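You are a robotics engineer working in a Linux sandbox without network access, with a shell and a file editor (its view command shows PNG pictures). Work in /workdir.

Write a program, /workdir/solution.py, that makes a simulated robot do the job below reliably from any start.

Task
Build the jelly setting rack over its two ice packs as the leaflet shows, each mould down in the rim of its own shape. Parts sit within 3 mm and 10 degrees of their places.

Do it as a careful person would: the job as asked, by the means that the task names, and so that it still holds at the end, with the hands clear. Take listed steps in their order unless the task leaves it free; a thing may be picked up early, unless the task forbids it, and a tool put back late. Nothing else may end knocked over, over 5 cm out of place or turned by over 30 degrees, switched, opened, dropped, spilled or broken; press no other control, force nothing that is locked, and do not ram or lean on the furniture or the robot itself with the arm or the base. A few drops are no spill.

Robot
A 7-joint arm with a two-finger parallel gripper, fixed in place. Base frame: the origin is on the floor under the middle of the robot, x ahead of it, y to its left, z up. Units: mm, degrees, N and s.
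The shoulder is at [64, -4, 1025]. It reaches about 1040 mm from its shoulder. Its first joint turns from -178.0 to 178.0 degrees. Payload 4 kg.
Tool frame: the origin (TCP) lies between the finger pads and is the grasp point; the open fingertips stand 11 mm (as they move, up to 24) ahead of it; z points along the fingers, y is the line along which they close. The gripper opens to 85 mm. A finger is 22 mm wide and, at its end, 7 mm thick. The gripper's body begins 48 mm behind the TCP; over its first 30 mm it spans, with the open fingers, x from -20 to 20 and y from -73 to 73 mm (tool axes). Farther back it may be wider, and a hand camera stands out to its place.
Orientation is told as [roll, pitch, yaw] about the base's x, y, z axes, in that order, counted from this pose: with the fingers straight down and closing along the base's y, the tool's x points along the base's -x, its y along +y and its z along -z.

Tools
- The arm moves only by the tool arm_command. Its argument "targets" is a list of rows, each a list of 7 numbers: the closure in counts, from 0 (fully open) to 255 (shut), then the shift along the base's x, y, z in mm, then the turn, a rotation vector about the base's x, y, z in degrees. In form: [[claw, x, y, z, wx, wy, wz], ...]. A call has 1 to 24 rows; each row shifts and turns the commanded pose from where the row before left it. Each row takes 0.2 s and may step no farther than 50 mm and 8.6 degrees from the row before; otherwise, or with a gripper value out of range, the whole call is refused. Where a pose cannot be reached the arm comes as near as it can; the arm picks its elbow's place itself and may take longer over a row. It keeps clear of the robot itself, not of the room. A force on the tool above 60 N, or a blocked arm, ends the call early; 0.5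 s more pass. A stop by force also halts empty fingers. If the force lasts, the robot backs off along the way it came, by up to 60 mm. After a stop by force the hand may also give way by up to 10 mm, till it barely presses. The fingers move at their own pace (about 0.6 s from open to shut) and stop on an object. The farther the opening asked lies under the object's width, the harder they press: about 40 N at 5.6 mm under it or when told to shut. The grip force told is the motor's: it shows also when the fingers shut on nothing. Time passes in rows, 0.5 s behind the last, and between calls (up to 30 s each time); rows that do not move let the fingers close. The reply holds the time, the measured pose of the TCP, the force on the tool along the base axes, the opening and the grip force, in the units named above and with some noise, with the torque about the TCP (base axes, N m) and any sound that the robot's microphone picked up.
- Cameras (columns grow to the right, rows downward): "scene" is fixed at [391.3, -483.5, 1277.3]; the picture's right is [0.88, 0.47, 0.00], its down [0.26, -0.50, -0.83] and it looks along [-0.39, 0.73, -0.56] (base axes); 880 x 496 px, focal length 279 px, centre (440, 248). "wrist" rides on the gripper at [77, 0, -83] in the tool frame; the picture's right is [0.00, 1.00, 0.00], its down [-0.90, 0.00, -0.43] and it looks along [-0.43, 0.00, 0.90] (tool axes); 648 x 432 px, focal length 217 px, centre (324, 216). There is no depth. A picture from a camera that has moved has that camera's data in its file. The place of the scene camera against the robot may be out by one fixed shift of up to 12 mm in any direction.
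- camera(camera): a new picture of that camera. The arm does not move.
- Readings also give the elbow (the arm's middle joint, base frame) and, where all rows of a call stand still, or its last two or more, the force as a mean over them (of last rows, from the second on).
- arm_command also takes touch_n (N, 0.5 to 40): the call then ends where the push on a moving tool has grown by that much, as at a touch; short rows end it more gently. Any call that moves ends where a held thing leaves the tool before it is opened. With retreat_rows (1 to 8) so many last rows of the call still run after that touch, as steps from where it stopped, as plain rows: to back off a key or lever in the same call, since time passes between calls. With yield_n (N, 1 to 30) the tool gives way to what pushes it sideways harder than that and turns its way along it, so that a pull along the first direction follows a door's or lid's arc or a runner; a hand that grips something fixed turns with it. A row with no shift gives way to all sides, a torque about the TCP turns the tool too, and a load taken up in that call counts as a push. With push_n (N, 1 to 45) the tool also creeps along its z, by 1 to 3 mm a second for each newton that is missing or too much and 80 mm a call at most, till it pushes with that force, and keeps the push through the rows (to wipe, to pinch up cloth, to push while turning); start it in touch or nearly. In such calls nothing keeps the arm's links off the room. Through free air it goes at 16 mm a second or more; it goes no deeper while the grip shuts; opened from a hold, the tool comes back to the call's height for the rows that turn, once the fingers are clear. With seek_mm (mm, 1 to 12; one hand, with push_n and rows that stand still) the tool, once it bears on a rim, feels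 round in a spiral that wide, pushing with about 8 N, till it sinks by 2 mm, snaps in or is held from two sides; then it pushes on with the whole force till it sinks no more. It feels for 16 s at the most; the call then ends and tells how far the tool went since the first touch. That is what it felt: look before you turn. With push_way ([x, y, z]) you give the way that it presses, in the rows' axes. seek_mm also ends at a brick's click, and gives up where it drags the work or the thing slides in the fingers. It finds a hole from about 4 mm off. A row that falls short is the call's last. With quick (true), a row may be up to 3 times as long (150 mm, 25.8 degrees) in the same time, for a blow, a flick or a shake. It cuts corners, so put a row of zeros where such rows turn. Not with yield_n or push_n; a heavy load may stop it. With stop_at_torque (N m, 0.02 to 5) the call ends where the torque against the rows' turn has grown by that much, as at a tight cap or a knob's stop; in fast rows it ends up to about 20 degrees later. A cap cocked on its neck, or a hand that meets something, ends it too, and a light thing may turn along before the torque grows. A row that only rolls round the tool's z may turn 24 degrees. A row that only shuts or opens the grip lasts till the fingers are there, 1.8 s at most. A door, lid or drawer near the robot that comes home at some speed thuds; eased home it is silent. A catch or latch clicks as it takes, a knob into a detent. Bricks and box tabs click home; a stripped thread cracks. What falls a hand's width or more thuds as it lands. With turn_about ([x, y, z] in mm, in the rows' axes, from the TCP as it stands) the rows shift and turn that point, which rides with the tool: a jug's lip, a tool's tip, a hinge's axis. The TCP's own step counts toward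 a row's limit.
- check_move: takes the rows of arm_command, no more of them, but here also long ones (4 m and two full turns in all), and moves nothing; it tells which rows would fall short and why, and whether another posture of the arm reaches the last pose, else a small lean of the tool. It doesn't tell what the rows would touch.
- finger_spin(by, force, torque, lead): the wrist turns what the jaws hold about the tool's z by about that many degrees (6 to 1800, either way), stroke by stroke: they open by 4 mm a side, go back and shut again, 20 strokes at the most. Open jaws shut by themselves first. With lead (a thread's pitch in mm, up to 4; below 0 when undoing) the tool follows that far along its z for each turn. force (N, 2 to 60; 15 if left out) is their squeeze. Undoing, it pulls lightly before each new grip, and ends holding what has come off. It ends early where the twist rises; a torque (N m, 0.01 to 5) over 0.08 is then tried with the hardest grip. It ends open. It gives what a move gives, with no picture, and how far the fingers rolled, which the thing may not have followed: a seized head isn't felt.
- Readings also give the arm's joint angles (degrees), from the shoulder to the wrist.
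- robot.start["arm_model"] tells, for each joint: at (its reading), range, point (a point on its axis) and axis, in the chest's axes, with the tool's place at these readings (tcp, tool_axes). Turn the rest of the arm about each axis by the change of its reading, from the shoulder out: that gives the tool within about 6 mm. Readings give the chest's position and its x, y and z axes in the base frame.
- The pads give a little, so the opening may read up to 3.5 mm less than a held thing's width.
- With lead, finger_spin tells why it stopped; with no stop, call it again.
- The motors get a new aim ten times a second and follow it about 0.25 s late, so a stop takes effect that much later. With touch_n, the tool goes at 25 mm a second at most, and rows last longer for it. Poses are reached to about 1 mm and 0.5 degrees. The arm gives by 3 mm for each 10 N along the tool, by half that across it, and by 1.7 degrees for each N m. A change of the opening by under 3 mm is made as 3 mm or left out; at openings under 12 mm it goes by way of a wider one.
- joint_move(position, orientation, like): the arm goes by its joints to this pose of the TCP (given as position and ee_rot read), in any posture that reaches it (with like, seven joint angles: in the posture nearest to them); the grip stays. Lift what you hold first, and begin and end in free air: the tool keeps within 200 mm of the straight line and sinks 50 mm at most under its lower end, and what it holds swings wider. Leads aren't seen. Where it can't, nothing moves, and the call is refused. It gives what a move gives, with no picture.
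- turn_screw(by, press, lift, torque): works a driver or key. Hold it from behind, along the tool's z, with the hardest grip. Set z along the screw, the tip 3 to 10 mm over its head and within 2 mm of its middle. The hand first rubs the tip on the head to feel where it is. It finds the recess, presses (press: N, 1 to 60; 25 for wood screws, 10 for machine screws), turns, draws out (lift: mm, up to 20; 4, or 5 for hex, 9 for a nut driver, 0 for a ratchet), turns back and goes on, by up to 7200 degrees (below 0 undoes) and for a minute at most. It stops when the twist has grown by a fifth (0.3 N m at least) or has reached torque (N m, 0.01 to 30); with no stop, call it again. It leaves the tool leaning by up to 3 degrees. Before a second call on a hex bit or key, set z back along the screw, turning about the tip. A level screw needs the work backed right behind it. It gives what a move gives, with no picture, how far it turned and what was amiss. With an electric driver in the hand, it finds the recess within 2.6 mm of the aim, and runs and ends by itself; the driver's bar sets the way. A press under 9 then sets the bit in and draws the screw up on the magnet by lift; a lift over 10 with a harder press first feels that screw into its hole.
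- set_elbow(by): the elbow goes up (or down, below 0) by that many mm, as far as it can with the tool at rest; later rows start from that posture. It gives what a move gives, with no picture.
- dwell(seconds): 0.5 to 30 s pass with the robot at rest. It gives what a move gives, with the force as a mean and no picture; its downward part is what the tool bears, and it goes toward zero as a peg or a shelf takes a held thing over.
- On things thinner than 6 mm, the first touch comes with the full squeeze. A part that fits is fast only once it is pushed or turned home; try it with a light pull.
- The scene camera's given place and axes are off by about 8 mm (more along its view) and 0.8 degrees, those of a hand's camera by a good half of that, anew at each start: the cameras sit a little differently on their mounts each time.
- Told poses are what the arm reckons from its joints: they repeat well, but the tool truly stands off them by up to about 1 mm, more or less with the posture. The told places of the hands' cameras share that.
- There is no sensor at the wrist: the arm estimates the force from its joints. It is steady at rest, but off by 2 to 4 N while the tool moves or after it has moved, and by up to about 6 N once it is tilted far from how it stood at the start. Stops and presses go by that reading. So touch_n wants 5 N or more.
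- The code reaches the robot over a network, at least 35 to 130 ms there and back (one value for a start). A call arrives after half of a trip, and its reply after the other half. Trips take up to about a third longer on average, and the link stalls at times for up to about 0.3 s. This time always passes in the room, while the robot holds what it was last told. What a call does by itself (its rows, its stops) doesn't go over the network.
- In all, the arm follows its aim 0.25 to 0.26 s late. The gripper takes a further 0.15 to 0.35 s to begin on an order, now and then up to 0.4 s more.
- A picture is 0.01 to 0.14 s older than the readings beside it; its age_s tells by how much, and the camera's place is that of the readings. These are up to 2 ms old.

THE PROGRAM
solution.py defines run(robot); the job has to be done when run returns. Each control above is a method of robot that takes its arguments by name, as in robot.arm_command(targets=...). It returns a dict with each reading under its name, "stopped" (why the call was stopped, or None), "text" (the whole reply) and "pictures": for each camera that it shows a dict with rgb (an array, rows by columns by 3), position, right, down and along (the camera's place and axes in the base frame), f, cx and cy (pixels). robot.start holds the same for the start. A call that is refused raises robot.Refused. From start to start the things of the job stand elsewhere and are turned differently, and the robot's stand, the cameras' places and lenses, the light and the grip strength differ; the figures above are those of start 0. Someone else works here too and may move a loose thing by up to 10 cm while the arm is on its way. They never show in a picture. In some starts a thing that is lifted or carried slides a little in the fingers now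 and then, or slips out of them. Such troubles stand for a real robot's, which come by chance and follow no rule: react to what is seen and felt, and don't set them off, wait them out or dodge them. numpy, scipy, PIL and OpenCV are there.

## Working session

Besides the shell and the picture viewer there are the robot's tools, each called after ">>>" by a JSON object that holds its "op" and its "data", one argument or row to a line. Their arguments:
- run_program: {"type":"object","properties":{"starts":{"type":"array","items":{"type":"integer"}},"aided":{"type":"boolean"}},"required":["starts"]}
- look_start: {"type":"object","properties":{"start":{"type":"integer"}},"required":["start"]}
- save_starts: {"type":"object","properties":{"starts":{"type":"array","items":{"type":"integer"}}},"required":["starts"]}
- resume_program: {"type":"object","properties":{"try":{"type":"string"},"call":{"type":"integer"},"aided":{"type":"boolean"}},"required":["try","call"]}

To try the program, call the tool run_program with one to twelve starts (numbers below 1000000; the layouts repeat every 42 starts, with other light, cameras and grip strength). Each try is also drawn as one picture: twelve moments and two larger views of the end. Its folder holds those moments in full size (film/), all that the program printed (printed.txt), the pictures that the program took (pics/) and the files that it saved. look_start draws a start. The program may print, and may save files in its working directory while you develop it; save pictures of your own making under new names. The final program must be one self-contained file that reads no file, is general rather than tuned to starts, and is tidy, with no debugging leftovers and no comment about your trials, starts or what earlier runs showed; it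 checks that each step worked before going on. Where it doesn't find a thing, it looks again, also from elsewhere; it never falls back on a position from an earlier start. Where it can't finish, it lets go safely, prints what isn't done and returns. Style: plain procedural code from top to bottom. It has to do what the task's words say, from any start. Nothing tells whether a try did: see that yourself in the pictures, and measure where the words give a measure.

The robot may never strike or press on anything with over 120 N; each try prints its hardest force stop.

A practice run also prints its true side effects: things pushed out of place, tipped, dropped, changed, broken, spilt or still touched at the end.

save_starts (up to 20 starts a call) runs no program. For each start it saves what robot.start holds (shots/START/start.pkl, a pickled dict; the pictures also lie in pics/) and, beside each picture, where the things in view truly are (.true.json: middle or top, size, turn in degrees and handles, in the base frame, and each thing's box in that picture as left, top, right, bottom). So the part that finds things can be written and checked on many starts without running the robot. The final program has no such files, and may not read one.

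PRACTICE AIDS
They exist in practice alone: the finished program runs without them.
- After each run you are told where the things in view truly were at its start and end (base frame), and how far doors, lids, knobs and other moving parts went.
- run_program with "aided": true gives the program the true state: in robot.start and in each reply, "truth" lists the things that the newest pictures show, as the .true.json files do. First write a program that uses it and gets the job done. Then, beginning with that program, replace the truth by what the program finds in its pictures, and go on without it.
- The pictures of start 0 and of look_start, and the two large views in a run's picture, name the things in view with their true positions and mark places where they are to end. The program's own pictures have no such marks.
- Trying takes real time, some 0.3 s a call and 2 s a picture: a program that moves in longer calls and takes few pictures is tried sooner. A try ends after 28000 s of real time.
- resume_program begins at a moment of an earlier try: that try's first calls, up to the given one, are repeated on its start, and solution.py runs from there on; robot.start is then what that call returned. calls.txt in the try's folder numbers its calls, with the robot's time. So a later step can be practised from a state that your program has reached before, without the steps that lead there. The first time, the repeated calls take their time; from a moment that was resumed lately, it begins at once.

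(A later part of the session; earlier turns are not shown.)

>>> {"op": "run_program", "data": {
  "starts": [126,127,128,129,130,131,132,133],
  "aided": true
}}

```text
start 126: the program ran to its end; ended at 718 s after 468 calls; force stops 0; side effects: none; picture: runs/022_start126/film.png
truly, at the start (base frame, mm): ice pan middle [690.0, 289.0, 759.0], turned -92.0 degrees; flat ice pack middle [473.0, 370.0, 753.0], turned -85.0 degrees; flat ice pack middle [479.0, 294.0, 753.0], turned -85.0 degrees; mould deck middle [530.0, 621.0, 761.0], turned -100.0 degrees; deep heart mould middle [563.0, 13.0, 755.0], turned -83.0 degrees; deep heart mould middle [489.0, 4.0, 755.0], turned -83.0 degrees; deep star mould middle [508.0, -145.0, 755.0], turned -83.0 degrees; deep star mould middle [638.0, 22.0, 755.0], turned -83.0 degrees; deep leaf mould middle [655.0, -126.0, 755.0], turned -83.0 degrees; deep leaf mould middle [580.0, -136.0, 755.0], turned -83.0 degrees; mould deck middle [684.0, 595.0, 761.0], turned -100.0 degrees; deep square mould middle [720.0, -43.0, 755.0], turned -83.0 degrees; deep square mould middle [646.0, -52.0, 755.0], turned -83.0 degrees; deep triangle mould middle [501.0, -70.0, 755.0], turned -83.0 degrees; deep triangle mould middle [715.0, 32.0, 755.0], turned -83.0 degrees; deep hexagon mould middle [571.0, -61.0, 755.0], turned -83.0 degrees
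truly, at the end (base frame, mm): ice pan middle [690.0, 289.0, 759.0], turned -92.0 degrees; mould deck middle [690.0, 289.0, 786.0], turned -92.0 degrees; deep heart mould middle [650.0, 233.0, 783.0], turned 88.0 degrees; deep star mould middle [654.0, 292.0, 783.0], turned -56.0 degrees; deep leaf mould middle [724.0, 230.0, 783.0], turned -92.0 degrees; deep leaf mould middle [655.0, 349.0, 783.0], turned -92.0 degrees; mould deck middle [690.0, 290.0, 846.0], turned -92.0 degrees; deep square mould middle [730.0, 345.0, 843.0], turned -93.0 degrees; deep square mould middle [651.0, 234.0, 843.0], turned -92.0 degrees; deep triangle mould middle [657.0, 295.0, 843.0], turned -32.0 degrees; deep triangle mould middle [732.0, 288.0, 843.0], turned -92.0 degrees; deep hexagon mould middle [725.0, 230.0, 843.0], turned -92.0 degrees; deep hexagon mould middle [655.0, 349.0, 843.0], turned -92.0 degrees; rack leg middle [740.0, 189.0, 803.0], turned -88.0 degrees; rack leg middle [631.0, 194.0, 803.0], turned -87.0 degrees; rack leg middle [749.0, 386.0, 803.0], turned -88.0 degrees
The rack is built.

start 127: the program ran to its end; ended at 803 s after 495 calls; force stops 0; side effects: none; picture: runs/022_start127/film.png
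truly, at the start (base frame, mm): ice pan middle [535.0, 265.0, 759.0], turned -88.0 degrees; flat ice pack middle [380.0, 358.0, 753.0], turned -90.0 degrees; flat ice pack middle [380.0, 282.0, 753.0], turned -90.0 degrees; mould deck middle [437.0, 617.0, 761.0], turned -95.0 degrees; deep heart mould middle [474.0, 32.0, 755.0], turned -86.0 degrees; deep heart mould middle [399.0, 26.0, 755.0], turned -86.0 degrees; deep star mould middle [410.0, -124.0, 755.0], turned -86.0 degrees; deep star mould middle [549.0, 37.0, 755.0], turned -86.0 degrees; deep leaf mould middle [558.0, -113.0, 755.0], turned -86.0 degrees; deep leaf mould middle [483.0, -118.0, 755.0], turned -86.0 degrees; mould deck middle [592.0, 604.0, 761.0], turned -95.0 degrees; deep square mould middle [628.0, -33.0, 755.0], turned -86.0 degrees; deep square mould middle [553.0, -38.0, 755.0], turned -86.0 degrees; deep triangle mould middle [408.0, -48.0, 755.0], turned -86.0 degrees; deep triangle mould middle [627.0, 43.0, 755.0], turned -86.0 degrees; deep hexagon mould middle [478.0, -43.0, 755.0], turned -86.0 degrees
truly, at the end (base frame, mm): ice pan middle [535.0, 265.0, 759.0], turned -88.0 degrees; mould deck middle [535.0, 266.0, 786.0], turned -87.0 degrees; deep heart mould middle [501.0, 206.0, 783.0], turned 92.0 degrees; deep star mould middle [499.0, 266.0, 783.0], turned -51.0 degrees; deep leaf mould middle [496.0, 322.0, 783.0], turned -87.0 degrees; mould deck middle [536.0, 266.0, 846.0], turned -87.0 degrees; deep square mould middle [502.0, 206.0, 843.0], turned -86.0 degrees; deep square mould middle [571.0, 326.0, 843.0], turned -88.0 degrees; deep triangle mould middle [502.0, 268.0, 843.0], turned -27.0 degrees; deep triangle mould middle [577.0, 268.0, 843.0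], turned -87.0 degrees; deep hexagon mould middle [576.0, 210.0, 843.0], turned -87.0 degrees; deep hexagon mould middle [496.0, 321.0, 843.0], turned -87.0 degrees; rack leg middle [476.0, 362.0, 803.0], turned -87.0 degrees; rack leg middle [595.0, 171.0, 803.0], turned -87.0 degrees; rack leg middle [485.0, 165.0, 803.0], turned -87.0 degrees; rack leg middle [586.0, 367.0, 803.0], turned -87.0 degrees
The rack is built.

start 128: the program ran to its end; ended at 734 s after 474 calls; force stops 0; side effects: none; picture: runs/022_start128/film.png
truly, at the start (base frame, mm): ice pan middle [694.0, 302.0, 759.0], turned 90.0 degrees; flat ice pack middle [468.0, 419.0, 753.0], turned -86.0 degrees; flat ice pack middle [473.0, 343.0, 753.0], turned -86.0 degrees; mould deck middle [496.0, 652.0, 761.0], turned -92.0 degrees; deep heart mould middle [579.0, 78.0, 755.0], turned -92.0 degrees; deep heart mould middle [504.0, 80.0, 755.0], turned -92.0 degrees; deep star mould middle [501.0, -70.0, 755.0], turned -92.0 degrees; deep star mould middle [655.0, 76.0, 755.0], turned -92.0 degrees; deep leaf mould middle [649.0, -74.0, 755.0], turned -92.0 degrees; deep leaf mould middle [574.0, -72.0, 755.0], turned -92.0 degrees; mould deck middle [652.0, 647.0, 761.0], turned -92.0 degrees; deep square mould middle [726.0, -1.0, 755.0], turned -92.0 degrees; deep square mould middle [651.0, 1.0, 755.0], turned -92.0 degrees; deep triangle mould middle [506.0, 5.0, 755.0], turned -92.0 degrees; deep triangle mould middle [732.0, 74.0, 755.0], turned -92.0 degrees; deep hexagon mould middle [576.0, 3.0, 755.0], turned -92.0 degrees
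truly, at the end (base frame, mm): ice pan middle [694.0, 302.0, 759.0], turned 90.0 degrees; mould deck middle [695.0, 301.0, 786.0], turned -90.0 degrees; deep heart mould middle [658.0, 243.0, 783.0], turned 91.0 degrees; deep star mould middle [660.0, 302.0, 783.0], turned -53.0 degrees; deep leaf mould middle [657.0, 359.0, 783.0], turned -90.0 degrees; mould deck middle [695.0, 302.0, 846.0], turned -90.0 degrees; deep square mould middle [731.0, 360.0, 843.0], turned -90.0 degrees; deep square mould middle [659.0, 243.0, 843.0], turned -90.0 degrees; deep triangle mould middle [660.0, 306.0, 843.0], turned -31.0 degrees; deep triangle mould middle [737.0, 302.0, 843.0], turned -90.0 degrees; deep hexagon mould middle [658.0, 360.0, 843.0], turned -90.0 degrees; deep hexagon mould middle [733.0, 244.0, 843.0], turned -90.0 degrees; rack leg middle [750.0, 204.0, 803.0], turned -86.0 degrees; rack leg middle [640.0, 399.0, 803.0], turned -86.0 degrees; rack leg middle [750.0, 400.0, 803.0], turned -87.0 degrees; rack leg middle [640.0, 203.0, 803.0], turned -86.0 degrees
The rack is built.

start 129: the program ran to its end; ended at 744 s after 465 calls; force stops 0; side effects: none; picture: runs/022_start129/film.png
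truly, at the start (base frame, mm): ice pan middle [671.0, 285.0, 759.0], turned -99.0 degrees; flat ice pack middle [493.0, 363.0, 753.0], turned -91.0 degrees; flat ice pack middle [491.0, 287.0, 753.0], turned -91.0 degrees; mould deck middle [526.0, 580.0, 761.0], turned -93.0 degrees; deep heart mould middle [566.0, 12.0, 755.0], turned -84.0 degrees; deep heart mould middle [492.0, 4.0, 755.0], turned -84.0 degrees; deep star mould middle [509.0, -145.0, 755.0], turned -84.0 degrees; deep star mould middle [641.0, 20.0, 755.0], turned -84.0 degrees; deep leaf mould middle [656.0, -129.0, 755.0], turned -84.0 degrees; deep leaf mould middle [582.0, -137.0, 755.0], turned -84.0 degrees; mould deck middle [681.0, 572.0, 761.0], turned -93.0 degrees; deep square mould middle [722.0, -46.0, 755.0], turned -84.0 degrees; deep square mould middle [648.0, -54.0, 755.0], turned -84.0 degrees; deep triangle mould middle [503.0, -70.0, 755.0], turned -84.0 degrees; deep triangle mould middle [718.0, 29.0, 755.0], turned -84.0 degrees; deep hexagon mould middle [573.0, -62.0, 755.0], turned -84.0 degrees
truly, at the end (base frame, mm): ice pan middle [671.0, 285.0, 759.0], turned -99.0 degrees; mould deck middle [671.0, 285.0, 786.0], turned -98.0 degrees; deep heart mould middle [626.0, 233.0, 783.0], turned 81.0 degrees; deep star mould middle [637.0, 291.0, 783.0], turned -62.0 degrees; deep leaf mould middle [643.0, 348.0, 783.0], turned -98.0 degrees; mould deck middle [671.0, 284.0, 846.0], turned -98.0 degrees; deep square mould middle [717.0, 337.0, 843.0], turned -99.0 degrees; deep square mould middle [627.0, 232.0, 843.0], turned -98.0 degrees; deep triangle mould middle [638.0, 294.0, 843.0], turned -38.0 degrees; deep triangle mould middle [713.0, 279.0, 843.0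], turned -99.0 degrees; deep hexagon mould middle [700.0, 222.0, 843.0], turned -98.0 degrees; deep hexagon mould middle [644.0, 348.0, 843.0], turned -99.0 degrees; rack leg middle [711.0, 180.0, 803.0], turned -99.0 degrees; rack leg middle [602.0, 196.0, 803.0], turned -100.0 degrees; rack leg middle [631.0, 390.0, 803.0], turned -100.0 degrees; ice tray middle [490.0, 275.0, 748.0], turned -91.0 degrees
The rack is built.

start 130: the program ran to its end; ended at 747 s after 470 calls; force stops 0; side effects: none; picture: runs/022_start130/film.png
truly, at the start (base frame, mm): ice pan middle [668.0, 313.0, 759.0], turned -103.0 degrees; flat ice pack middle [491.0, 414.0, 753.0], turned -94.0 degrees; flat ice pack middle [486.0, 338.0, 753.0], turned -94.0 degrees; mould deck middle [525.0, 646.0, 761.0], turned -85.0 degrees; deep heart mould middle [579.0, 84.0, 755.0], turned -94.0 degrees; deep heart mould middle [505.0, 90.0, 755.0], turned -94.0 degrees; deep star mould middle [493.0, -60.0, 755.0], turned -94.0 degrees; deep star mould middle [654.0, 78.0, 755.0], turned -94.0 degrees; deep leaf mould middle [641.0, -71.0, 755.0], turned -94.0 degrees; deep leaf mould middle [566.0, -65.0, 755.0], turned -94.0 degrees; mould deck middle [680.0, 660.0, 761.0], turned -85.0 degrees; deep square mould middle [722.0, -2.0, 755.0], turned -94.0 degrees; deep square mould middle [647.0, 4.0, 755.0], turned -94.0 degrees; deep triangle mould middle [502.0, 15.0, 755.0], turned -94.0 degrees; deep triangle mould middle [732.0, 72.0, 755.0], turned -94.0 degrees; deep hexagon mould middle [572.0, 9.0, 755.0], turned -94.0 degrees
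truly, at the end (base frame, mm): ice pan middle [668.0, 313.0, 759.0], turned -103.0 degrees; mould deck middle [668.0, 313.0, 786.0], turned -103.0 degrees; deep heart mould middle [619.0, 265.0, 783.0], turned 78.0 degrees; deep star mould middle [634.0, 321.0, 783.0], turned -67.0 degrees; deep leaf mould middle [645.0, 378.0, 783.0], turned -102.0 degrees; mould deck middle [669.0, 314.0, 846.0], turned -102.0 degrees; deep square mould middle [717.0, 363.0, 843.0], turned -102.0 degrees; deep square mould middle [621.0, 265.0, 843.0], turned -102.0 degrees; deep triangle mould middle [636.0, 325.0, 843.0], turned -43.0 degrees; deep triangle mould middle [710.0, 305.0, 843.0], turned -102.0 degrees; deep hexagon mould middle [693.0, 249.0, 843.0], turned -102.0 degrees; deep hexagon mould middle [645.0, 378.0, 843.0], turned -102.0 degrees; rack leg middle [594.0, 230.0, 803.0], turned -106.0 degrees; rack leg middle [701.0, 206.0, 803.0], turned -106.0 degrees; rack leg middle [743.0, 397.0, 803.0], turned -106.0 degrees; rack leg middle [636.0, 421.0, 803.0], turned -106.0 degrees
The rack is built.

start 131: the program ran to its end; ended at 890 s after 555 calls; force stops 0; side effects: none; picture: runs/022_start131/film.png
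truly, at the start (base frame, mm): ice pan middle [686.0, 295.0, 759.0], turned -92.0 degrees; flat ice pack middle [500.0, 366.0, 753.0], turned -89.0 degrees; flat ice pack middle [501.0, 290.0, 753.0], turned -89.0 degrees; mould deck middle [528.0, 584.0, 761.0], turned -88.0 degrees; deep heart mould middle [576.0, 41.0, 755.0], turned -95.0 degrees; deep heart mould middle [502.0, 47.0, 755.0], turned -95.0 degrees; deep star mould middle [489.0, -103.0, 755.0], turned -95.0 degrees; deep star mould middle [651.0, 34.0, 755.0], turned -95.0 degrees; deep leaf mould middle [637.0, -115.0, 755.0], turned -95.0 degrees; deep leaf mould middle [562.0, -109.0, 755.0], turned -95.0 degrees; mould deck middle [684.0, 590.0, 761.0], turned -88.0 degrees; deep square mould middle [718.0, -47.0, 755.0], turned -95.0 degrees; deep square mould middle [643.0, -40.0, 755.0], turned -95.0 degrees; deep triangle mould middle [498.0, -28.0, 755.0], turned -95.0 degrees; deep triangle mould middle [729.0, 28.0, 755.0], turned -95.0 degrees; deep hexagon mould middle [569.0, -34.0, 755.0], turned -95.0 degrees
truly, at the end (base frame, mm): ice pan middle [686.0, 295.0, 759.0], turned -92.0 degrees; mould deck middle [686.0, 295.0, 786.0], turned -92.0 degrees; deep heart mould middle [647.0, 238.0, 783.0], turned 88.0 degrees; deep star mould middle [650.0, 297.0, 783.0], turned -56.0 degrees; deep leaf mould middle [650.0, 354.0, 783.0], turned -91.0 degrees; deep leaf mould middle [722.0, 236.0, 783.0], turned -92.0 degrees; mould deck middle [685.0, 295.0, 846.0], turned -91.0 degrees; deep square mould middle [647.0, 238.0, 843.0], turned -91.0 degrees; deep square mould middle [724.0, 353.0, 843.0], turned -91.0 degrees; deep triangle mould middle [651.0, 299.0, 843.0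], turned -31.0 degrees; deep triangle mould middle [727.0, 295.0, 843.0], turned -92.0 degrees; deep hexagon mould middle [650.0, 354.0, 843.0], turned -91.0 degrees; deep hexagon mould middle [721.0, 236.0, 843.0], turned -91.0 degrees; rack leg middle [743.0, 392.0, 803.0], turned -91.0 degrees; rack leg middle [737.0, 196.0, 803.0], turned -91.0 degrees; rack leg middle [628.0, 199.0, 803.0], turned -90.0 degrees
Setback: the teal deck does not sit in its place.
The rack is built.

start 132: the program ran to its end; ended at 690 s after 452 calls; force stops 0; side effects: none; picture: runs/022_start132/film.png
truly, at the start (base frame, mm): ice pan middle [632.0, 273.0, 759.0], turned -84.0 degrees; flat ice pack middle [454.0, 364.0, 753.0], turned -93.0 degrees; flat ice pack middle [449.0, 288.0, 753.0], turned -93.0 degrees; mould deck middle [441.0, 605.0, 761.0], turned -91.0 degrees; deep heart mould middle [527.0, 40.0, 755.0], turned -93.0 degrees; deep heart mould middle [452.0, 44.0, 755.0], turned -93.0 degrees; deep star mould middle [445.0, -106.0, 755.0], turned -93.0 degrees; deep star mould middle [602.0, 36.0, 755.0], turned -93.0 degrees; deep leaf mould middle [593.0, -114.0, 755.0], turned -93.0 degrees; deep leaf mould middle [518.0, -110.0, 755.0], turned -93.0 degrees; mould deck middle [597.0, 603.0, 761.0], turned -91.0 degrees; deep square mould middle [672.0, -42.0, 755.0], turned -93.0 degrees; deep square mould middle [597.0, -39.0, 755.0], turned -93.0 degrees; deep triangle mould middle [451.0, -31.0, 755.0], turned -93.0 degrees; deep triangle mould middle [680.0, 32.0, 755.0], turned -93.0 degrees; deep hexagon mould middle [522.0, -35.0, 755.0], turned -93.0 degrees
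truly, at the end (base frame, mm): ice pan middle [632.0, 273.0, 759.0], turned -84.0 degrees; mould deck middle [632.0, 273.0, 786.0], turned -84.0 degrees; deep heart mould middle [601.0, 211.0, 783.0], turned 96.0 degrees; deep star mould middle [597.0, 268.0, 783.0], turned -120.0 degrees; deep leaf mould middle [590.0, 327.0, 783.0], turned -84.0 degrees; mould deck middle [633.0, 273.0, 846.0], turned -84.0 degrees; deep square mould middle [603.0, 212.0, 843.0], turned -84.0 degrees; deep square mould middle [665.0, 334.0, 843.0], turned -84.0 degrees; deep triangle mould middle [599.0, 273.0, 843.0], turned -24.0 degrees; deep triangle mould middle [674.0, 278.0, 843.0], turned -84.0 degrees; deep hexagon mould middle [676.0, 219.0, 843.0], turned -84.0 degrees; deep hexagon mould middle [591.0, 327.0, 843.0], turned -84.0 degrees; rack leg middle [697.0, 181.0, 803.0], turned -87.0 degrees; rack leg middle [568.0, 364.0, 803.0], turned -88.0 degrees; rack leg middle [678.0, 376.0, 803.0], turned -88.0 degrees; rack leg middle [588.0, 169.0, 803.0], turned -87.0 degrees
The rack is built.

start 133: the program ran to its end; ended at 781 s after 503 calls; force stops 0; side effects: none; picture: runs/022_start133/film.png
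truly, at the start (base frame, mm): ice pan middle [701.0, 218.0, 759.0], turned -85.0 degrees; flat ice pack middle [530.0, 308.0, 753.0], turned -90.0 degrees; flat ice pack middle [530.0, 232.0, 753.0], turned -90.0 degrees; mould deck middle [571.0, 518.0, 761.0], turned -87.0 degrees; deep heart mould middle [624.0, -37.0, 755.0], turned -88.0 degrees; deep heart mould middle [549.0, -40.0, 755.0], turned -88.0 degrees; deep star mould middle [556.0, -190.0, 755.0], turned -88.0 degrees; deep star mould middle [699.0, -34.0, 755.0], turned -88.0 degrees; deep leaf mould middle [704.0, -184.0, 755.0], turned -88.0 degrees; deep leaf mould middle [629.0, -187.0, 755.0], turned -88.0 degrees; mould deck middle [727.0, 527.0, 761.0], turned -87.0 degrees; deep square mould middle [776.0, -106.0, 755.0], turned -88.0 degrees; deep square mould middle [701.0, -109.0, 755.0], turned -88.0 degrees; deep triangle mould middle [555.0, -115.0, 755.0], turned -88.0 degrees; deep triangle mould middle [777.0, -31.0, 755.0], turned -88.0 degrees; deep hexagon mould middle [626.0, -112.0, 755.0], turned -88.0 degrees
truly, at the end (base frame, mm): ice pan middle [701.0, 218.0, 759.0], turned -85.0 degrees; mould deck middle [702.0, 218.0, 786.0], turned -86.0 degrees; deep heart mould middle [669.0, 157.0, 783.0], turned 94.0 degrees; deep star mould middle [666.0, 217.0, 783.0], turned -50.0 degrees; deep leaf mould middle [661.0, 274.0, 783.0], turned -86.0 degrees; deep leaf mould middle [742.0, 163.0, 783.0], turned -85.0 degrees; mould deck middle [701.0, 219.0, 846.0], turned -86.0 degrees; deep square mould middle [669.0, 158.0, 843.0], turned -85.0 degrees; deep square mould middle [734.0, 279.0, 843.0], turned -86.0 degrees; deep triangle mould middle [667.0, 220.0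, 843.0], turned -26.0 degrees; deep triangle mould middle [743.0, 222.0, 843.0], turned -87.0 degrees; deep hexagon mould middle [660.0, 274.0, 843.0], turned -86.0 degrees; deep hexagon mould middle [742.0, 163.0, 843.0], turned -86.0 degrees; rack leg middle [764.0, 125.0, 803.0], turned -85.0 degrees; rack leg middle [654.0, 117.0, 803.0], turned -86.0 degrees; rack leg middle [750.0, 320.0, 803.0], turned -86.0 degrees
Setback: the pack has slipped.
Setback: the pack has slipped.
The pack has slipped out of the fingers.
The rack is built.
```

```bash
cd /workdir; ./lg.sh 022_start126 022_start127 022_start128 022_start129 022_start130 022_start131 022_start132 022_start133 | cut -c1-170
```

```text
== 022_start126
  CHECK post [ 0.7 0.1 -0.1] turn 0.0 tilt 4.5 q 0.57 61
  The rack is built.
  real seconds 697.4797179698944 cpu 88.602614276 sim None
== 022_start127
  CHECK post [ 0.2 -0.2 0.8] turn 0.0 tilt 0.1 q 0.53 74
  The rack is built.
  real seconds 747.7706224918365 cpu 97.478687545 sim None
== 022_start128
  CHECK post [-0.8 2. 3.9] turn 0.0 tilt 0.0 q 0.72 62
  The rack is built.
  real seconds 686.5121705532074 cpu 82.326755828 sim None
== 022_start129
  CHECK post [ 0.7 -1.5 -3. ] turn 0.0 tilt 0.0 q 0.54 61
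  The rack is built.
  real seconds 715.4210669994354 cpu 88.942365223 sim None
== 022_start130
  held star firm [0.3 0.7 0.1 | 0.0 -0.5 0.1] q 0.94 slid [0.3 0.7 0.1 | 0.0 -0.5 0.1] q 0.94 22 || deep star mould [-1.6 1.2 -0.6] yaw -18 tilt 0 mine 0.1 22
  held star firm [-0.3 0.1 -0.0 | -0.1 -0.4 0.1] q 0.94 slid [-0.3 0.1 -0.0 | -0.1 -0.4 0.1] q 0.94 26 || deep star mould [ 1.4 1.8 -0.4] yaw -18 tilt 1 mine 0.4 26
  CHECK post [-0.5 2. 0.5] turn 0.0 tilt 0.0 q 0.75 61
  The rack is built.
  real seconds 704.5907261371613 cpu 88.982004713 sim None
== 022_start131
  held pack firm [-0.9 -0.4 0.4 | -0.1 -0.9 0.2] q 0.92 slid [-0.9 -0.4 0.4 | -0.1 -0.9 0.2] q 0.92 13 || flat ice pack [ 1. -0.2 -0.2] yaw -0 tilt 1 mine 0.5 13
  held star firm [0.1 -0.7 0.0 | 0.1 -0.3 0.2] q 0.93 slid [0.1 -0.7 0.0 | 0.1 -0.3 0.2] q 0.93 26 || deep star mould [ 3.2 1.3 -0.3] yaw -18 tilt 1 mine 0.4 26
  nearby square (641.7 -40.1 743.4 y85.1 t0.0) -> (681.0 24.2 743.4 y0.4 t0.0) q 0.95
  CHECK post [-0.9 0.8 -0.2] turn 0.0 tilt 0.0 q 0.53 61
  CHECK teal deck [-0.7 -4.3 -0.2] turn 2.1 tilt 0.4 q 0.74 72
  CHECK teal deck [-1.2 -3.7 -0.3] turn 2.2 tilt 0.2 q 0.74 72
  Setback: the teal deck does not sit in its place.
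  fallen teal deck (684.1 295.5 827.8 y88.3 t0.2) 0.85
  fallen teal deck (684.1 295.5 827.8 y88.3 t0.0) 0.85
  fallen teal deck (684.1 295.5 827.8 y88.3 t0.2) 0.85
  fallen teal deck (684.1 295.5 827.8 y88.3 t0.2) 0.85
  SEARCH teal deck (684.1 295.6 828.0 y88.3 t0.0) q 0.85
  CHECK teal deck [-1.2 -3.6 -0.3] turn 2.2 tilt 0.0 q 0.80 80
  The rack is built.
  real seconds 864.4646322727203 cpu 124.598236063 sim None
== 022_start132
  held star firm [-0.7 0.5 -0.2 | -0.3 -0.2 0.3] q 0.80 slid [-1.9 -0.1 -1.4 | 0.7 -3.8 0.4] q 0.93 22 || deep star mould [-1.5 -0.8 -1.6] yaw -18 tilt 4 mine 0.2 22
  nearby square (597.2 -38.4 742.9 y87.0 t0.0) -> (579.8 37.1 742.9 y79.5 t0.0) q 0.95
  The rack is built.
  real seconds 663.9053893089294 cpu 86.396475631 sim None
== 022_start133
  Setback: the pack has slipped.
  REPLY 93.2 stopped in row 1: the held thing left the tool; the commanded pose is now the measured one [-0.8, - [-0.8, -0.1, -1.5] 13.7 []
  Setback: the pack has slipped.
  The pack has slipped out of the fingers.
  fallen pack (529.7 235.2 743.9 y92.6 t0.0) 0.95
  fallen pack (529.7 235.1 743.9 y92.6 t0.0) 0.95
  fallen pack (529.0 307.6 744.8 y89.6 t1.4) 0.94
  fallen pack (529.7 235.0 744.3 y92.4 t0.1) 0.95
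  fallen pack (518.3 307.1 764.8 y94.7 t18.9) 0.40
  SEARCH pack (530.3 234.9 743.2 y92.6 t0.1) q 0.95
  nearby post (549.7 118.2 753.2 y-0.1 t0.0) -> (553.1 119.7 753.2 y0.0 t0.0) q 0.53
  held square firm [-1.8 0.0 -0.7 | 0.0 -0.7 -0.4] q 0.48 slid [1.6 -0.4 -6.2 | 0.3 -0.0 0.1] q 0.91 92 || deep square mould [ 2. 0. -6.] yaw -1 tilt 1 mine 0.2 92
  The rack is built.
  real seconds 756.1965296268463 cpu 94.563693809 sim None
```

```bash
cd /workdir; awk '/STEP teal/{f=1} f' runs/022_start131/log.txt | grep -v "travel\|fallen" | cut -c1-160 | head -22; echo; for f in runs/022*/log.txt runs/016*/log.txt; do grep -B1 -m1 "CHECK teal" $f | cut -c1-140 | tr -s ' ' | tr '\n' ' '; echo; done
```

```text
STEP teal deck (684.4 294.8 828.4 y88.4 t0.0)
    refit teal deck (683.2 589.8 743.4 y92.1 t0.0) -> (683.1 590.0 743.2 y92.1 t0.0) q 0.82 [67]
    refit teal deck (643.6 588.7 743.4 y92.1 t0.0) -> (644.9 590.5 743.2 y89.5 t0.0) q 0.85 [68]
  plan teal deck cost 1.6 width 8.0 slack 14.0
    refit teal deck (644.9 590.5 743.4 y89.5 t0.0) -> (645.4 590.0 743.2 y89.4 t0.0) q 0.87 [69]
    gripped left 0.7 width 8.0
    TRUE mould deck [0.3 0.9 1.3] yaw -0 tilt 0 mine 0.2 70
    held teal deck firm [0.2 -0.3 0.5 | -0.0 -0.0 0.2] q 0.87 slid [0.2 -0.3 0.6 | 0.0 -0.0 0.2] q 0.88 70
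    refit white deck (684.4 294.8 768.4 y88.4 t0.0) -> (683.6 295.0 768.4 y88.2 t0.0) q 0.74 [70]
    TRUE mould deck [0.1 1.2 0.4] yaw -0 tilt 0 mine 0.2 71
    held teal deck firm [0.0 0.1 -0.2 | -0.0 -0.2 0.0] q 0.86 slid [-0.1 0.1 0.1 | -0.0 -0.0 0.0] q 0.87 71
    lowered left -0.0 [ 0.3  0.5 -0. ] [-0.   0.2 -0.1]
    refit white deck (683.6 295.0 768.4 y88.2 t0.0) -> (680.0 296.6 768.7 y86.3 t0.1) q 0.47 [72, 73]
  CHECK teal deck [-0.7 -4.3 -0.2] turn 2.1 tilt 0.4 q 0.74 72
    refit white deck (680.0 296.6 768.4 y86.3 t0.0) -> (680.5 297.0 768.4 y86.1 t0.1) q 0.54 [72, 73, 74, 75]
  CHECK teal deck [-1.2 -3.7 -0.3] turn 2.2 tilt 0.2 q 0.74 72
Setback: the teal deck does not sit in its place.
  SEARCH teal deck (684.1 295.6 828.0 y88.3 t0.0) q 0.85
    refit white deck (680.5 297.0 768.4 y86.1 t0.0) -> (680.5 297.2 768.2 y86.1 t0.0) q 0.39 [80, 81]
  CHECK teal deck [-1.2 -3.6 -0.3] turn 2.2 tilt 0.0 q 0.80 80
  plan teal deck cost 0.6 width 8.0 slack 14.0
    refit teal deck (684.1 295.6 828.0 y88.3 t0.0) -> (684.1 295.6 827.9 y88.3 t0.0) q 0.86 [82]

 refit white deck (690.7 288.8 768.3 y87.6 t0.0) -> (690.9 289.2 768.7 y87.6 t0.1) q 0.90 [70, 71]  CHECK teal deck [-0.2 -0.4 0.9] turn 0.0 tilt 0.3 q 0.57 70 
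 refit white deck (535.7 265.9 768.2 y92.8 t0.0) -> (535.6 266.0 768.3 y92.6 t0.0) q 0.94 [79, 80]  CHECK teal deck [-0.1 -0.2 0.3] turn 0.3 tilt 0.4 q 0.72 79 
 refit white deck (695.1 300.9 768.2 y90.1 t0.0) -> (694.8 301.3 768.2 y90.1 t0.0) q 0.94 [71, 72]  CHECK teal deck [ 0.1 -0.5 0. ] turn -0.2 tilt 0.0 q 0.77 71 
 refit white deck (670.7 284.4 768.1 y81.4 t0.0) -> (670.7 284.1 768.0 y81.4 t0.0) q 0.93 [68, 69]  CHECK teal deck [-0.1 -0.5 0.3] turn 0.2 tilt 0.1 q 0.70 68 
 refit white deck (669.7 313.5 767.6 y77.5 t0.0) -> (668.8 313.9 767.7 y77.4 t0.0) q 0.91 [68, 69]  CHECK teal deck [ 0.1 -0.6 0.5] turn 0.4 tilt 0.2 q 0.81 68 
 refit white deck (683.6 295.0 768.4 y88.2 t0.0) -> (680.0 296.6 768.7 y86.3 t0.1) q 0.47 [72, 73]  CHECK teal deck [-0.7 -4.3 -0.2] turn 2.1 tilt 0.4 q 0.74 72 
 refit white deck (632.8 272.5 767.9 y95.7 t0.0) -> (632.7 272.5 768.0 y95.7 t0.1) q 0.91 [66, 67]  CHECK teal deck [-0. -0.8 0.2] turn 0.2 tilt 0.0 q 0.73 66 
 refit white deck (701.4 218.4 768.2 y94.1 t0.0) -> (702.1 219.0 768.4 y94.3 t0.0) q 0.91 [73, 74]  CHECK teal deck [0.2 0.8 0.8] turn -0.0 tilt 0.4 q 0.72 73 
 refit white deck (536.4 266.5 767.9 y92.4 t0.0) -> (536.3 266.6 768.0 y92.3 t0.1) q 0.92 [69, 70]  CHECK teal deck [-0.5 -0.4 0.5] turn -0.1 tilt 0.2 q 0.75 69 
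 refit white deck (693.5 302.1 767.8 y90.4 t0.0) -> (693.6 302.5 767.5 y90.2 t0.1) q 0.91 [68, 69]  CHECK teal deck [ 0. -0.7 -0.2] turn 0.4 tilt 0.0 q 0.79 68 
 refit white deck (669.7 314.7 767.9 y77.5 t0.0) -> (669.4 314.8 768.1 y77.4 t0.0) q 0.92 [70, 71]  CHECK teal deck [ 0. -0.6 0.5] turn 0.2 tilt 0.3 q 0.79 70 
 refit white deck (711.7 271.6 768.4 y101.3 t0.0) -> (712.1 271.8 768.3 y101.2 t0.0) q 0.88 [80, 81]  CHECK teal deck [-0.1 0.4 0.3] turn -0.1 tilt 0.3 q 0.69 80 
 refit white deck (729.1 272.7 768.4 y90.6 t0.0) -> (728.7 272.8 768.5 y90.4 t0.0) q 0.45 [70, 71]  CHECK teal deck [-0.4 0.1 1.1] turn -0.1 tilt 0.5 q 0.69 70 
 refit white deck (577.2 310.2 768.2 y82.3 t0.0) -> (577.1 310.7 768.2 y82.2 t0.0) q 0.90 [66, 67]  CHECK teal deck [-0.1 -0.5 -0.2] turn 0.5 tilt 0.0 q 0.87 66 
 refit white deck (643.9 335.1 767.6 y100.5 t0.0) -> (644.5 335.2 767.4 y100.4 t0.1) q 0.94 [67, 68]  CHECK teal deck [-0.1 0.1 -0.4] turn -0.1 tilt 0.3 q 0.77 67 
 refit white deck (691.6 178.5 767.9 y96.1 t0.0) -> (692.0 178.3 767.8 y96.1 t0.0) q 0.87 [71, 72]  CHECK teal deck [-0.2 -0. -0.2] turn 0.3 tilt 0.2 q 0.83 71 
```

```bash
cd /workdir; ls; cat build.sh; wc -l src/*.py; cat src/5_steps.py
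```

```text
build.sh
cal0.py
cal6.pkl
cal_all.pkl
cfg.py
dev_tail.py
e1.py
ed.py
geo.py
held.pkl
inject.py
inject2.py
inject3.py
inject4.py
lg.sh
lib0.py
m0.py
m1.py
m2.py
m3.py
mkheld.py
mont.py
off.py
outl.pkl
pics
runs
shapes.pkl
shots
show.py
slides.py
solution.py
src
src_v2
src_v3
src_v4
src_v5
start0
stock.pkl
stock_0.pkl
stock_1.pkl
stock_10.pkl
stock_12.pkl
stock_14.pkl
stock_16.pkl
stock_18.pkl
stock_2.pkl
stock_3.pkl
stock_5.pkl
stock_7.pkl
stock_9.pkl
t1.py
t10.py
t11.py
t12.py
t13.py
t2.py
t3.py
t4.py
t5.py
t6.py
t7.py
t8.py
t9.py
theld.py
tops.pkl
view
x_survey.py
#!/bin/bash
# build.sh [dev|final] [extra files]
cd /workdir
if [ "$1" = final ]; then cat src/[0-9]_*.py | grep -v '#DBG$' > solution.py; else shift; cat src/[0-9]_*.py "$@" dev_tail.py > solution.py; fi
python3 -c "import ast;ast.parse(open('solution.py').read())" && wc -l solution.py
  327 src/1_parts.py
  434 src/2_vision.py
  167 src/3_motion.py
   85 src/4_plan.py
  405 src/5_steps.py
 1418 total

# ---------------------------------------------------------------- finding the parts

def get_ready():
    """Brings the arm into the posture from which it reaches the whole counter: elbow up, wrist unwound."""
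    ready = tool_pose([450, 0, 1000], 0, 10)
    angles = Rotation.from_matrix(ready[:3, :3] @ np.diag([-1, 1, -1])).as_euler("xyz", degrees=True)
    try:
        note(state["robot"].joint_move(position=ready[:3, 3].tolist(), orientation=angles.tolist(),
                                       like=[0, 15, 0, 90, 0, 70, 0]))
    except state["robot"].Refused:
        travel(ready)


def pictures_from(tools):
    if not held():
        aim_fingers(OPEN)
    return [look_from(tool) for tool in tools]


def look_around(shift=0):
    return pictures_from([camera_over([x - shift, y + shift, state["counter"] + 250], heading + shift, lean)
                          for x, y, heading, lean in SURVEY])


def floor_of(kind):
    return state["counter"] + {"pan": 0, "post": TRAY_FLOOR + SOCKET}.get(kind, TRAY_FLOOR)


def take_stock(views):
    for kind, count in COUNT.items():
        if len(things_of(kind)) < count:
            thing = {"kind": kind, "on": None}
            for where, _ in find(thing, views, *WORKPLACE, floor_of(kind)):
                if len(things_of(kind)) < count and not taken(thing, where):
                    state["things"].append({**thing, "pose": where})
                    print("  found", kind, sp(where))  #DBG


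def survey():
    """Calibrates the camera and finds the whole kit, looking again from elsewhere where that fails."""
    calibrated, missing = False, list(COUNT)
    for shift in (0, 35, -25):
        views = look_around(shift)
        calibrated = calibrated or calibrate(views)
        print("calibrated", calibrated, state["mount"][:3, 3], state["counter"])  #DBG
        if calibrated:
            take_stock(views)
            missing = [kind for kind, count in COUNT.items() if len(things_of(kind)) < count]
        if not missing:
            return
    raise Failure("not found: " + ", ".join(missing))


def views_of(where):
    """Two pictures of a place from above, from different sides."""
    above = pose(*where[:3, 3] + [0, 0, 210], bearing(where))
    return pictures_from([camera_over(apply(above, [-40, 65 * side, 0]), bearing(where) - 25 * side, 18)
                          for side in (1, -1)])


def nearby(thing, views):
    """The pose and quality of a part that someone may have shifted."""
    old = pose_of(thing)
    for where, quality in find(thing, views, old[:2, 3] - 120, old[:2, 3] + 120, old[2, 3]):
        twins = [where @ turn for turn in turns_of(thing["kind"])]
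        print("    nearby", thing["kind"], sp(old), "->", sp(where), "q %.2f" % quality)  #DBG
        return min(twins, key=lambda new: angle_between(old, new)), quality
    return old, 0


def locate(thing, views):
    """A part is believed to have been moved only if it shows clearly better elsewhere."""
    where, quality = refit(thing, views)
    elsewhere, better = nearby(thing, views) if quality < PLAIN else (where, 0)
    return (elsewhere, better) if better > quality + 0.15 else (where, quality)


def slide_to(thing, where):
    """Books a level move of a part. If it is a long one, what the part stands on has moved with it."""
    old = pose_of(thing)
    turn = 0 if thing["kind"] == "post" else turn_between(old, where)[2]
    change = pose(*where[:2, 3], 0, turn) @ pose(*-old[:2, 3])
    while thing["on"] is not None and (apart(old, where) > 6 or thing["kind"] == "teal deck"):
        thing = thing["on"]
    set_pose(thing, change @ pose_of(thing))
    return apart(old, where)


def keep_track(thing, view):
    """Follows a part, looking for it if it is not where it was, and tells how far it has moved."""
    old = pose_of(thing)
    where, quality = locate(thing, [view])
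    if quality < CONVINCING:
        where, quality = locate(thing, [view, *views_of(old)])
    if quality > (FAINT if apart(old, where) < 3 else CONVINCING):
        return slide_to(thing, where)
    if thing["on"] is not None:
        raise Setback(f"the {thing['kind']} is not where it was set")
    search(thing)
    return np.inf


def search(thing):
    """Finds a part that has fallen or gone: first around its last place, then on the whole counter."""
    last = pose_of(thing)[:2, 3]
    views = views_of(pose(*last, max(state["counter"], pose_of(thing)[2, 3] - 40)))
    found = find_fallen(thing, views, last - 130, last + 130)
    if found[1] < SURE and thing["kind"] in HUE:
        found = best_of([found, find_by_colour(thing, views)])
    if found[1] < PLAIN:
        found = best_of([found, find_fallen(thing, look_around(), *WORKPLACE)])
    where, quality, thing["kind"] = found
    if quality < CONVINCING:
        raise Setback(f"the {thing['kind']} can't be found")
    set_pose(thing, where)
    where = refit_tipped(thing, views_of(where), where)[0]
    if thing["kind"] == "lying post":  # it is round, so no side of it is up
        roll = np.degrees(np.arctan2(where[2, 1], where[2, 2]))
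        where = where @ pose(z=9) @ small_move([0, 0, 0, -roll, 0, 0]) @ pose(z=-9)
    set_pose(thing, where)
    print("  SEARCH", thing["kind"], sp(pose_of(thing)), "q %.2f" % quality)  #DBG


def note_neighbours(thing, view):
    for other in state["things"]:
        if other is not thing and other["on"] is None and other["kind"] in [*SMALL, "pack"] \
                and apart(pose_of(other), pose_of(thing)) < 160 \
                and in_sight(view, apply(pose_of(other), EDGES[other["kind"]]["points"]), other).mean() > 0.9:
            where, quality = locate(other, [view])
            if quality > PLAIN and apart(where, pose_of(other)) > 3:
                slide_to(other, where)


# ---------------------------------------------------------------- taking a part and setting it

def approach(kind, support, seat):
    """Hovers over a loose part of this kind until it shows where it was expected, and gives the plan for it."""
    loose = [thing for thing in state["things"] if thing["kind"].endswith(kind) and thing["on"] is None]
    chosen, shift = [state["part"]] if state["part"] else [], np.inf
    for _ in range(8):
        plan = best_plan(chosen, pose_of(support) @ seat) or best_plan(loose, pose_of(support) @ seat)
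        if plan is None:
            raise Setback(f"no grip suits the {kind}")
        state["part"], chosen, hover = plan["thing"], [plan["thing"]], raised(plan["tool"], HOVER)
        aim_fingers(plan["width"] + plan["slack"])
        if shift < 3 and near(hover, 7):
            return plan
        print("  plan", plan["thing"]["kind"], "cost %.1f width %.1f slack %.1f" % (plan["cost"], plan["width"], plan["slack"]))  #DBG
        travel(hover)
        view = look()
        shift = keep_track(plan["thing"], view)
        note_neighbours(plan["thing"], view)
    raise Setback(f"the {kind} does not come to rest")


def take(plan):
    """Grips a part and lifts it."""
    thing, tool, kind = plan["thing"], plan["tool"], plan["thing"]["kind"]
    settle(pose(*pose_of(thing)[:3, 2] * (grip_depth(kind) + 6)) @ tool)
    left = lower(tool)
    if left > 3:
        thing.setdefault("shunned", []).append((tool, plan["slack"]))
        raise Setback(f"the fingers came down on something at the {kind}")
    set_fingers(0)
    print("    gripped left %.1f width %.1f" % (left, state["opening"]))  #DBG
    if abs(state["opening"] - plan["width"]) > 4:
        set_fingers(plan["width"] + plan["slack"])
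        raise Setback(f"the jaws missed the {kind}")
    state.update(width=state["opening"], source=state["tool"])
    hand_over(thing, "hand")
    thing["pose"][1, 3] -= apply(np.linalg.inv(state["tool"]), tool[:3, 3])[1]
    if kind == "lying post":
        thing.update(kind="post", pose=thing["pose"] @ plan["turn"] @ LYING)
    lift(HOVER)


def setting_for(thing, where):
    """The tool's pose for letting go. Where the part has slid in the jaws so that the fingers would
    touch or the arm would not reach, it is let go a little higher or leaning toward the robot."""
    grip, points, best = np.linalg.inv(thing["pose"]), obstacles(where, thing), (np.inf, None)
    for fall, lean in product(range(11), range(2 if thing["kind"] in RIMS else 4)):
        drawback = 1.5 * fall + 0.8 * lean
        if drawback < best[0]:
            tilt = Rotation.from_rotvec(-lean * pose(yaw=bearing(where))[:3, 1], degrees=True).as_matrix()
            place = raised(frame(where[:3, 3], tilt @ where[:3, :3]), fall)
            cost, tool = best_setting(thing["kind"], grip, state["width"], place, points)
            best = min(best, (cost + drawback, tool), key=lambda entry: entry[0])
    if best[0] == np.inf:
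        raise Setback(f"the {thing['kind']} can't be set down as it is held")
    return best[1]


def line_up(thing, support, seat):
    """Brings the held part just over its seat, measures both, and gives the tool's pose for setting it."""
    kind, confirmed = thing["kind"], False
    if kind in RIMS:  # a held deck hides what is below it
        aside, (along, across) = raised(setting_for(thing, pose_of(support) @ seat), 35), pose_of(support)[:2, :2].T
        aside[:2, 3] += 90 * along * np.sign(along @ (state["tool"] - aside)[:2, 3]) - 135 * across * np.sign(across[0])
        view = look_from(aside)
        refit_held(thing, view)
        keep_track(support, view)
    for _ in range(5):
        travel(raised(setting_for(thing, pose_of(support) @ seat), 17 if kind in SMALL else 30))
        view = look()
        refit_held(thing, view)
        if kind not in RIMS and not confirmed:
            keep_track(support, view)
        confirmed = state["tool"] is not view["tool"]
        goal = setting_for(thing, pose_of(support) @ seat)
        if near(goal, 5):
            return goal
    raise Setback(f"the {kind} can't be lined up with its place")


def put(thing, support, seat):
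    """Sets the held part into its seat, lets go and checks it."""
    for nudge in NUDGES:
        goal = line_up(thing, support, seat)
        goal[:2, 3] += pose(yaw=tool_angles(goal)[0])[:2, :2] @ nudge
        settle(raised(goal, 13))
        left = lower(raised(goal, -1.5)) - 1.5
        print("    lowered left %.1f" % left, (state["tool"][:3, 3] - goal[:3, 3]).round(1), turn_between(goal, state["tool"]).round(1))  #DBG
        if left < 3:
            break
        lift(20)
    else:
        raise Setback(f"the {thing['kind']} does not go down into its place")
    let_go()
    inward = -np.sign(state["tool"][:2, 1] @ (state["tool"][:2, 3] - SHOULDER[:2]))
    views = [look(), look_from(state["tool"] @ pose(y=80 * inward))]
    if not seated(thing, support, seat, views) and not seated(thing, support, seat, views + views_of(pose_of(thing))):
        raise Setback(f"the {thing['kind']} does not sit in its place")


def let_go():
    hand_over(held(), None)
    set_fingers(state["opening"] + 5.5)
    lift(HOVER + 10)


def set_down(tool):
    """Feels its way down to about this pose of the tool and lets go there."""
    travel(raised(tool, HOVER))
    lower(raised(tool, -8))
    let_go()


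def seated(thing, support, seat, views, bar=FAINT):
    """Whether the pictures show a part in its seat. If so, it is booked as sitting there."""
    kind = thing["kind"]
    below, sureness = refit(support, views)
    if sureness > CONVINCING:
        slide_to(support, below)
    place, top = pose_of(support) @ seat, np.array([0, 0, SOLIDS[kind][0][2]])
    where, quality = refit_tipped(thing, views, place)
    off = np.linalg.inv(place) @ where
    miss, turn = apply(off, top) - top, 0 if kind == "post" else yaw_of(off)
    print("  CHECK", kind, miss.round(1), "turn %.1f tilt %.1f q %.2f" % (turn, tilt_of(off), quality), views[0].get("n"))  #DBG
    if quality < bar or np.linalg.norm(miss[:2]) > 2.3 or abs(miss[2]) > 2.3 or abs(turn) > 7 or tilt_of(off) > 6.5:
        return False
    thing.update(on=support, seat=seat, pose=seat if kind == "post" else seat @ pose(*miss[:2], 0, turn))
    return True


def free_hand():
    """Sets a part that is still held back where it came from, and raises the hand."""
    thing = held()
    if thing:
        set_fingers(0)
        if state["opening"] < 2.5:
            print(f"The {thing['kind']} has slipped out of the fingers.")
            hand_over(thing, None)
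        elif grip_lost():  # it hangs by its very top
            thing["pose"], state["width"] = pose(z=30) @ thing["pose"], state["opening"]
    if held():
        set_down(state["source"])
    else:
        lift(HOVER)


def fit_part(kind, support, seat, astray=None):
    """One step of the leaflet. A part that has gone astray is looked for and taken anew."""
    state["part"] = astray
    for attempt in range(ATTEMPTS):
        try:
            if attempt:
                free_hand()
            if state["part"]:
                search(state["part"])
                where = pose_of(state["part"])
                if apart(where, pose_of(support) @ seat) < 6 and state["part"]["kind"] == kind \
                        and seated(state["part"], support, seat, views_of(where)):
                    return
                if kind in RIMS:
                    uncover(state["part"], support)
            print("STEP", kind, sp(pose_of(support) @ seat))  #DBG
            if kind in RIMS:
                draw_near(things_of(kind)[0], support, seat)
            take(approach(kind, support, seat))
            put(held(), support, seat)
            return
        except Setback as setback:
            print(f"Setback: {setback}.")
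    raise Failure(f"the {kind} could not be put in its place")


def review(support):
    """Looks over the small parts that stand on a deck or in the pan, and sets again what has left its seat."""
    views = views_of(pose_of(support))
    for thing in [thing for thing in state["things"] if thing["on"] is support and thing["kind"] not in RIMS]:
        seat = thing["seat"]
        if not (seated(thing, support, seat, views, PLAIN)
                or seated(thing, support, seat, views_of(pose_of(thing)), CONVINCING)):
            print(f"A {thing['kind']} has left its place.")
            hand_over(thing, None)
            fit_part(thing["kind"], support, seat, thing)
            views = views_of(pose_of(support))


def uncover(deck, support):
    """Takes a deck that has gone astray off the rack, back to the decks' tray, and mends what it has upset."""
    if apart(pose_of(deck), pose_of(support)) < apart(pose_of(deck), state["parking"]):
        take(approach(deck["kind"], {"on": None, "pose": state["parking"]}, pose()))
        set_down(setting_for(deck, state["parking"]))
    review(support)
    state["part"] = deck


def draw_near(deck, support, seat):
    """Slides a deck that is out of reach toward the robot, with the shut fingers behind its fin."""
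    for _ in range(4):
        if best_plan([deck], pose_of(support) @ seat):
            return
        where = pose_of(deck)
        where = where @ pose(yaw=0 if where[1, 0] > 0 else 180)
        for roll in range(15, 46, 5):
            hook = where @ pose(y=-5, z=36) @ small_move(np.array([0, 0, 0, -roll, 0, 0])) @ pose(y=-15) \
                   @ tool_pose([0, 0, 0], 0, 30) @ pose(z=10 - fingertip(0))
            if np.linalg.norm(wrist_of(raised(hook, HOVER))) < ARM_REACH - 15:
                break
        aim_fingers(0)
        travel(raised(hook, HOVER))
        if keep_track(deck, look()) > 3 or not near(hook, 7):
            continue
        if lower(hook) < 5:
            for pull in range(20, 151, 10):
                if best_plan([{**deck, "pose": where @ pose(y=pull - 15)}], pose_of(support) @ seat):
                    break
            follow([pose(*where[:2, 1] * (pull + 3)) @ hook], 5, touch_n=20)
            set_pose(deck, pose(*(state["tool"][:2, 3] - hook[:2, 3] - 3 * where[:2, 1])) @ pose_of(deck))
            follow([pose(*-4 * where[:2, 1]) @ state["tool"]])
        lift(HOVER)
        keep_track(deck, look())


def fill(kind, support, seats):
    """Sets a part into each of these seats, the far ones first."""
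    for seat in sorted(seats, key=lambda seat: -np.linalg.norm((pose_of(support) @ seat)[:2, 3])):
        fit_part(kind, support, seat)


def fill_rims(deck):
    for shape, *_ in RIMS[deck["kind"]]:
        fill(shape, deck, [pose(x, y, PLATE, turn) for name, x, y, turn in rims_of(deck["kind"]) if name == shape])


def build():
    (pan,), (white,), (teal,) = (things_of(kind) for kind in ("pan", "white deck", "teal deck"))
    state["parking"] = pose_of(white)
    fill("pack", pan, [pose(x, y, PAN_FLOOR) for x, y in POCKETS])
    fill("white deck", pan, [pose(z=LEDGE)])
    fill_rims(white)
    fill("post", white, [pose(x, y, SOCKET) for x, y in SOCKETS])
    review(white)
    fill("teal deck", white, [pose(z=SOCKET + POST)])
    fill_rims(teal)
    review(teal)


def withdraw():
    """Leaves the hand empty and clear of everything."""
    try:
        free_hand()
    except (Setback, state["robot"].Refused):
        if held():
            hand_over(held(), None)
            lower(raised(state["tool"], state["counter"] - state["tool"][2, 3]))
            set_fingers(state["opening"] + 8)
        follow([raised(state["tool"], HOVER)], 12)


def run(robot):
    state.update(robot=robot, balance=np.ones(3, np.float32), mount=np.eye(4), counter=COUNTER_GUESS, things=[], claw=0)
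    note(robot.start)
    try:
        get_ready()
        survey()
        build()
        print("The rack is built.")
    except (Setback, Failure, robot.Refused) as trouble:
        placed = [thing["kind"] for thing in state["things"] if isinstance(thing["on"], dict)]
        left = [kind for kind, count in COUNT.items() if kind != "pan" and placed.count(kind) < count]
        print(f"Not done: {trouble}. Still to be set: {', '.join(left) or 'nothing'}.")
    withdraw()
```

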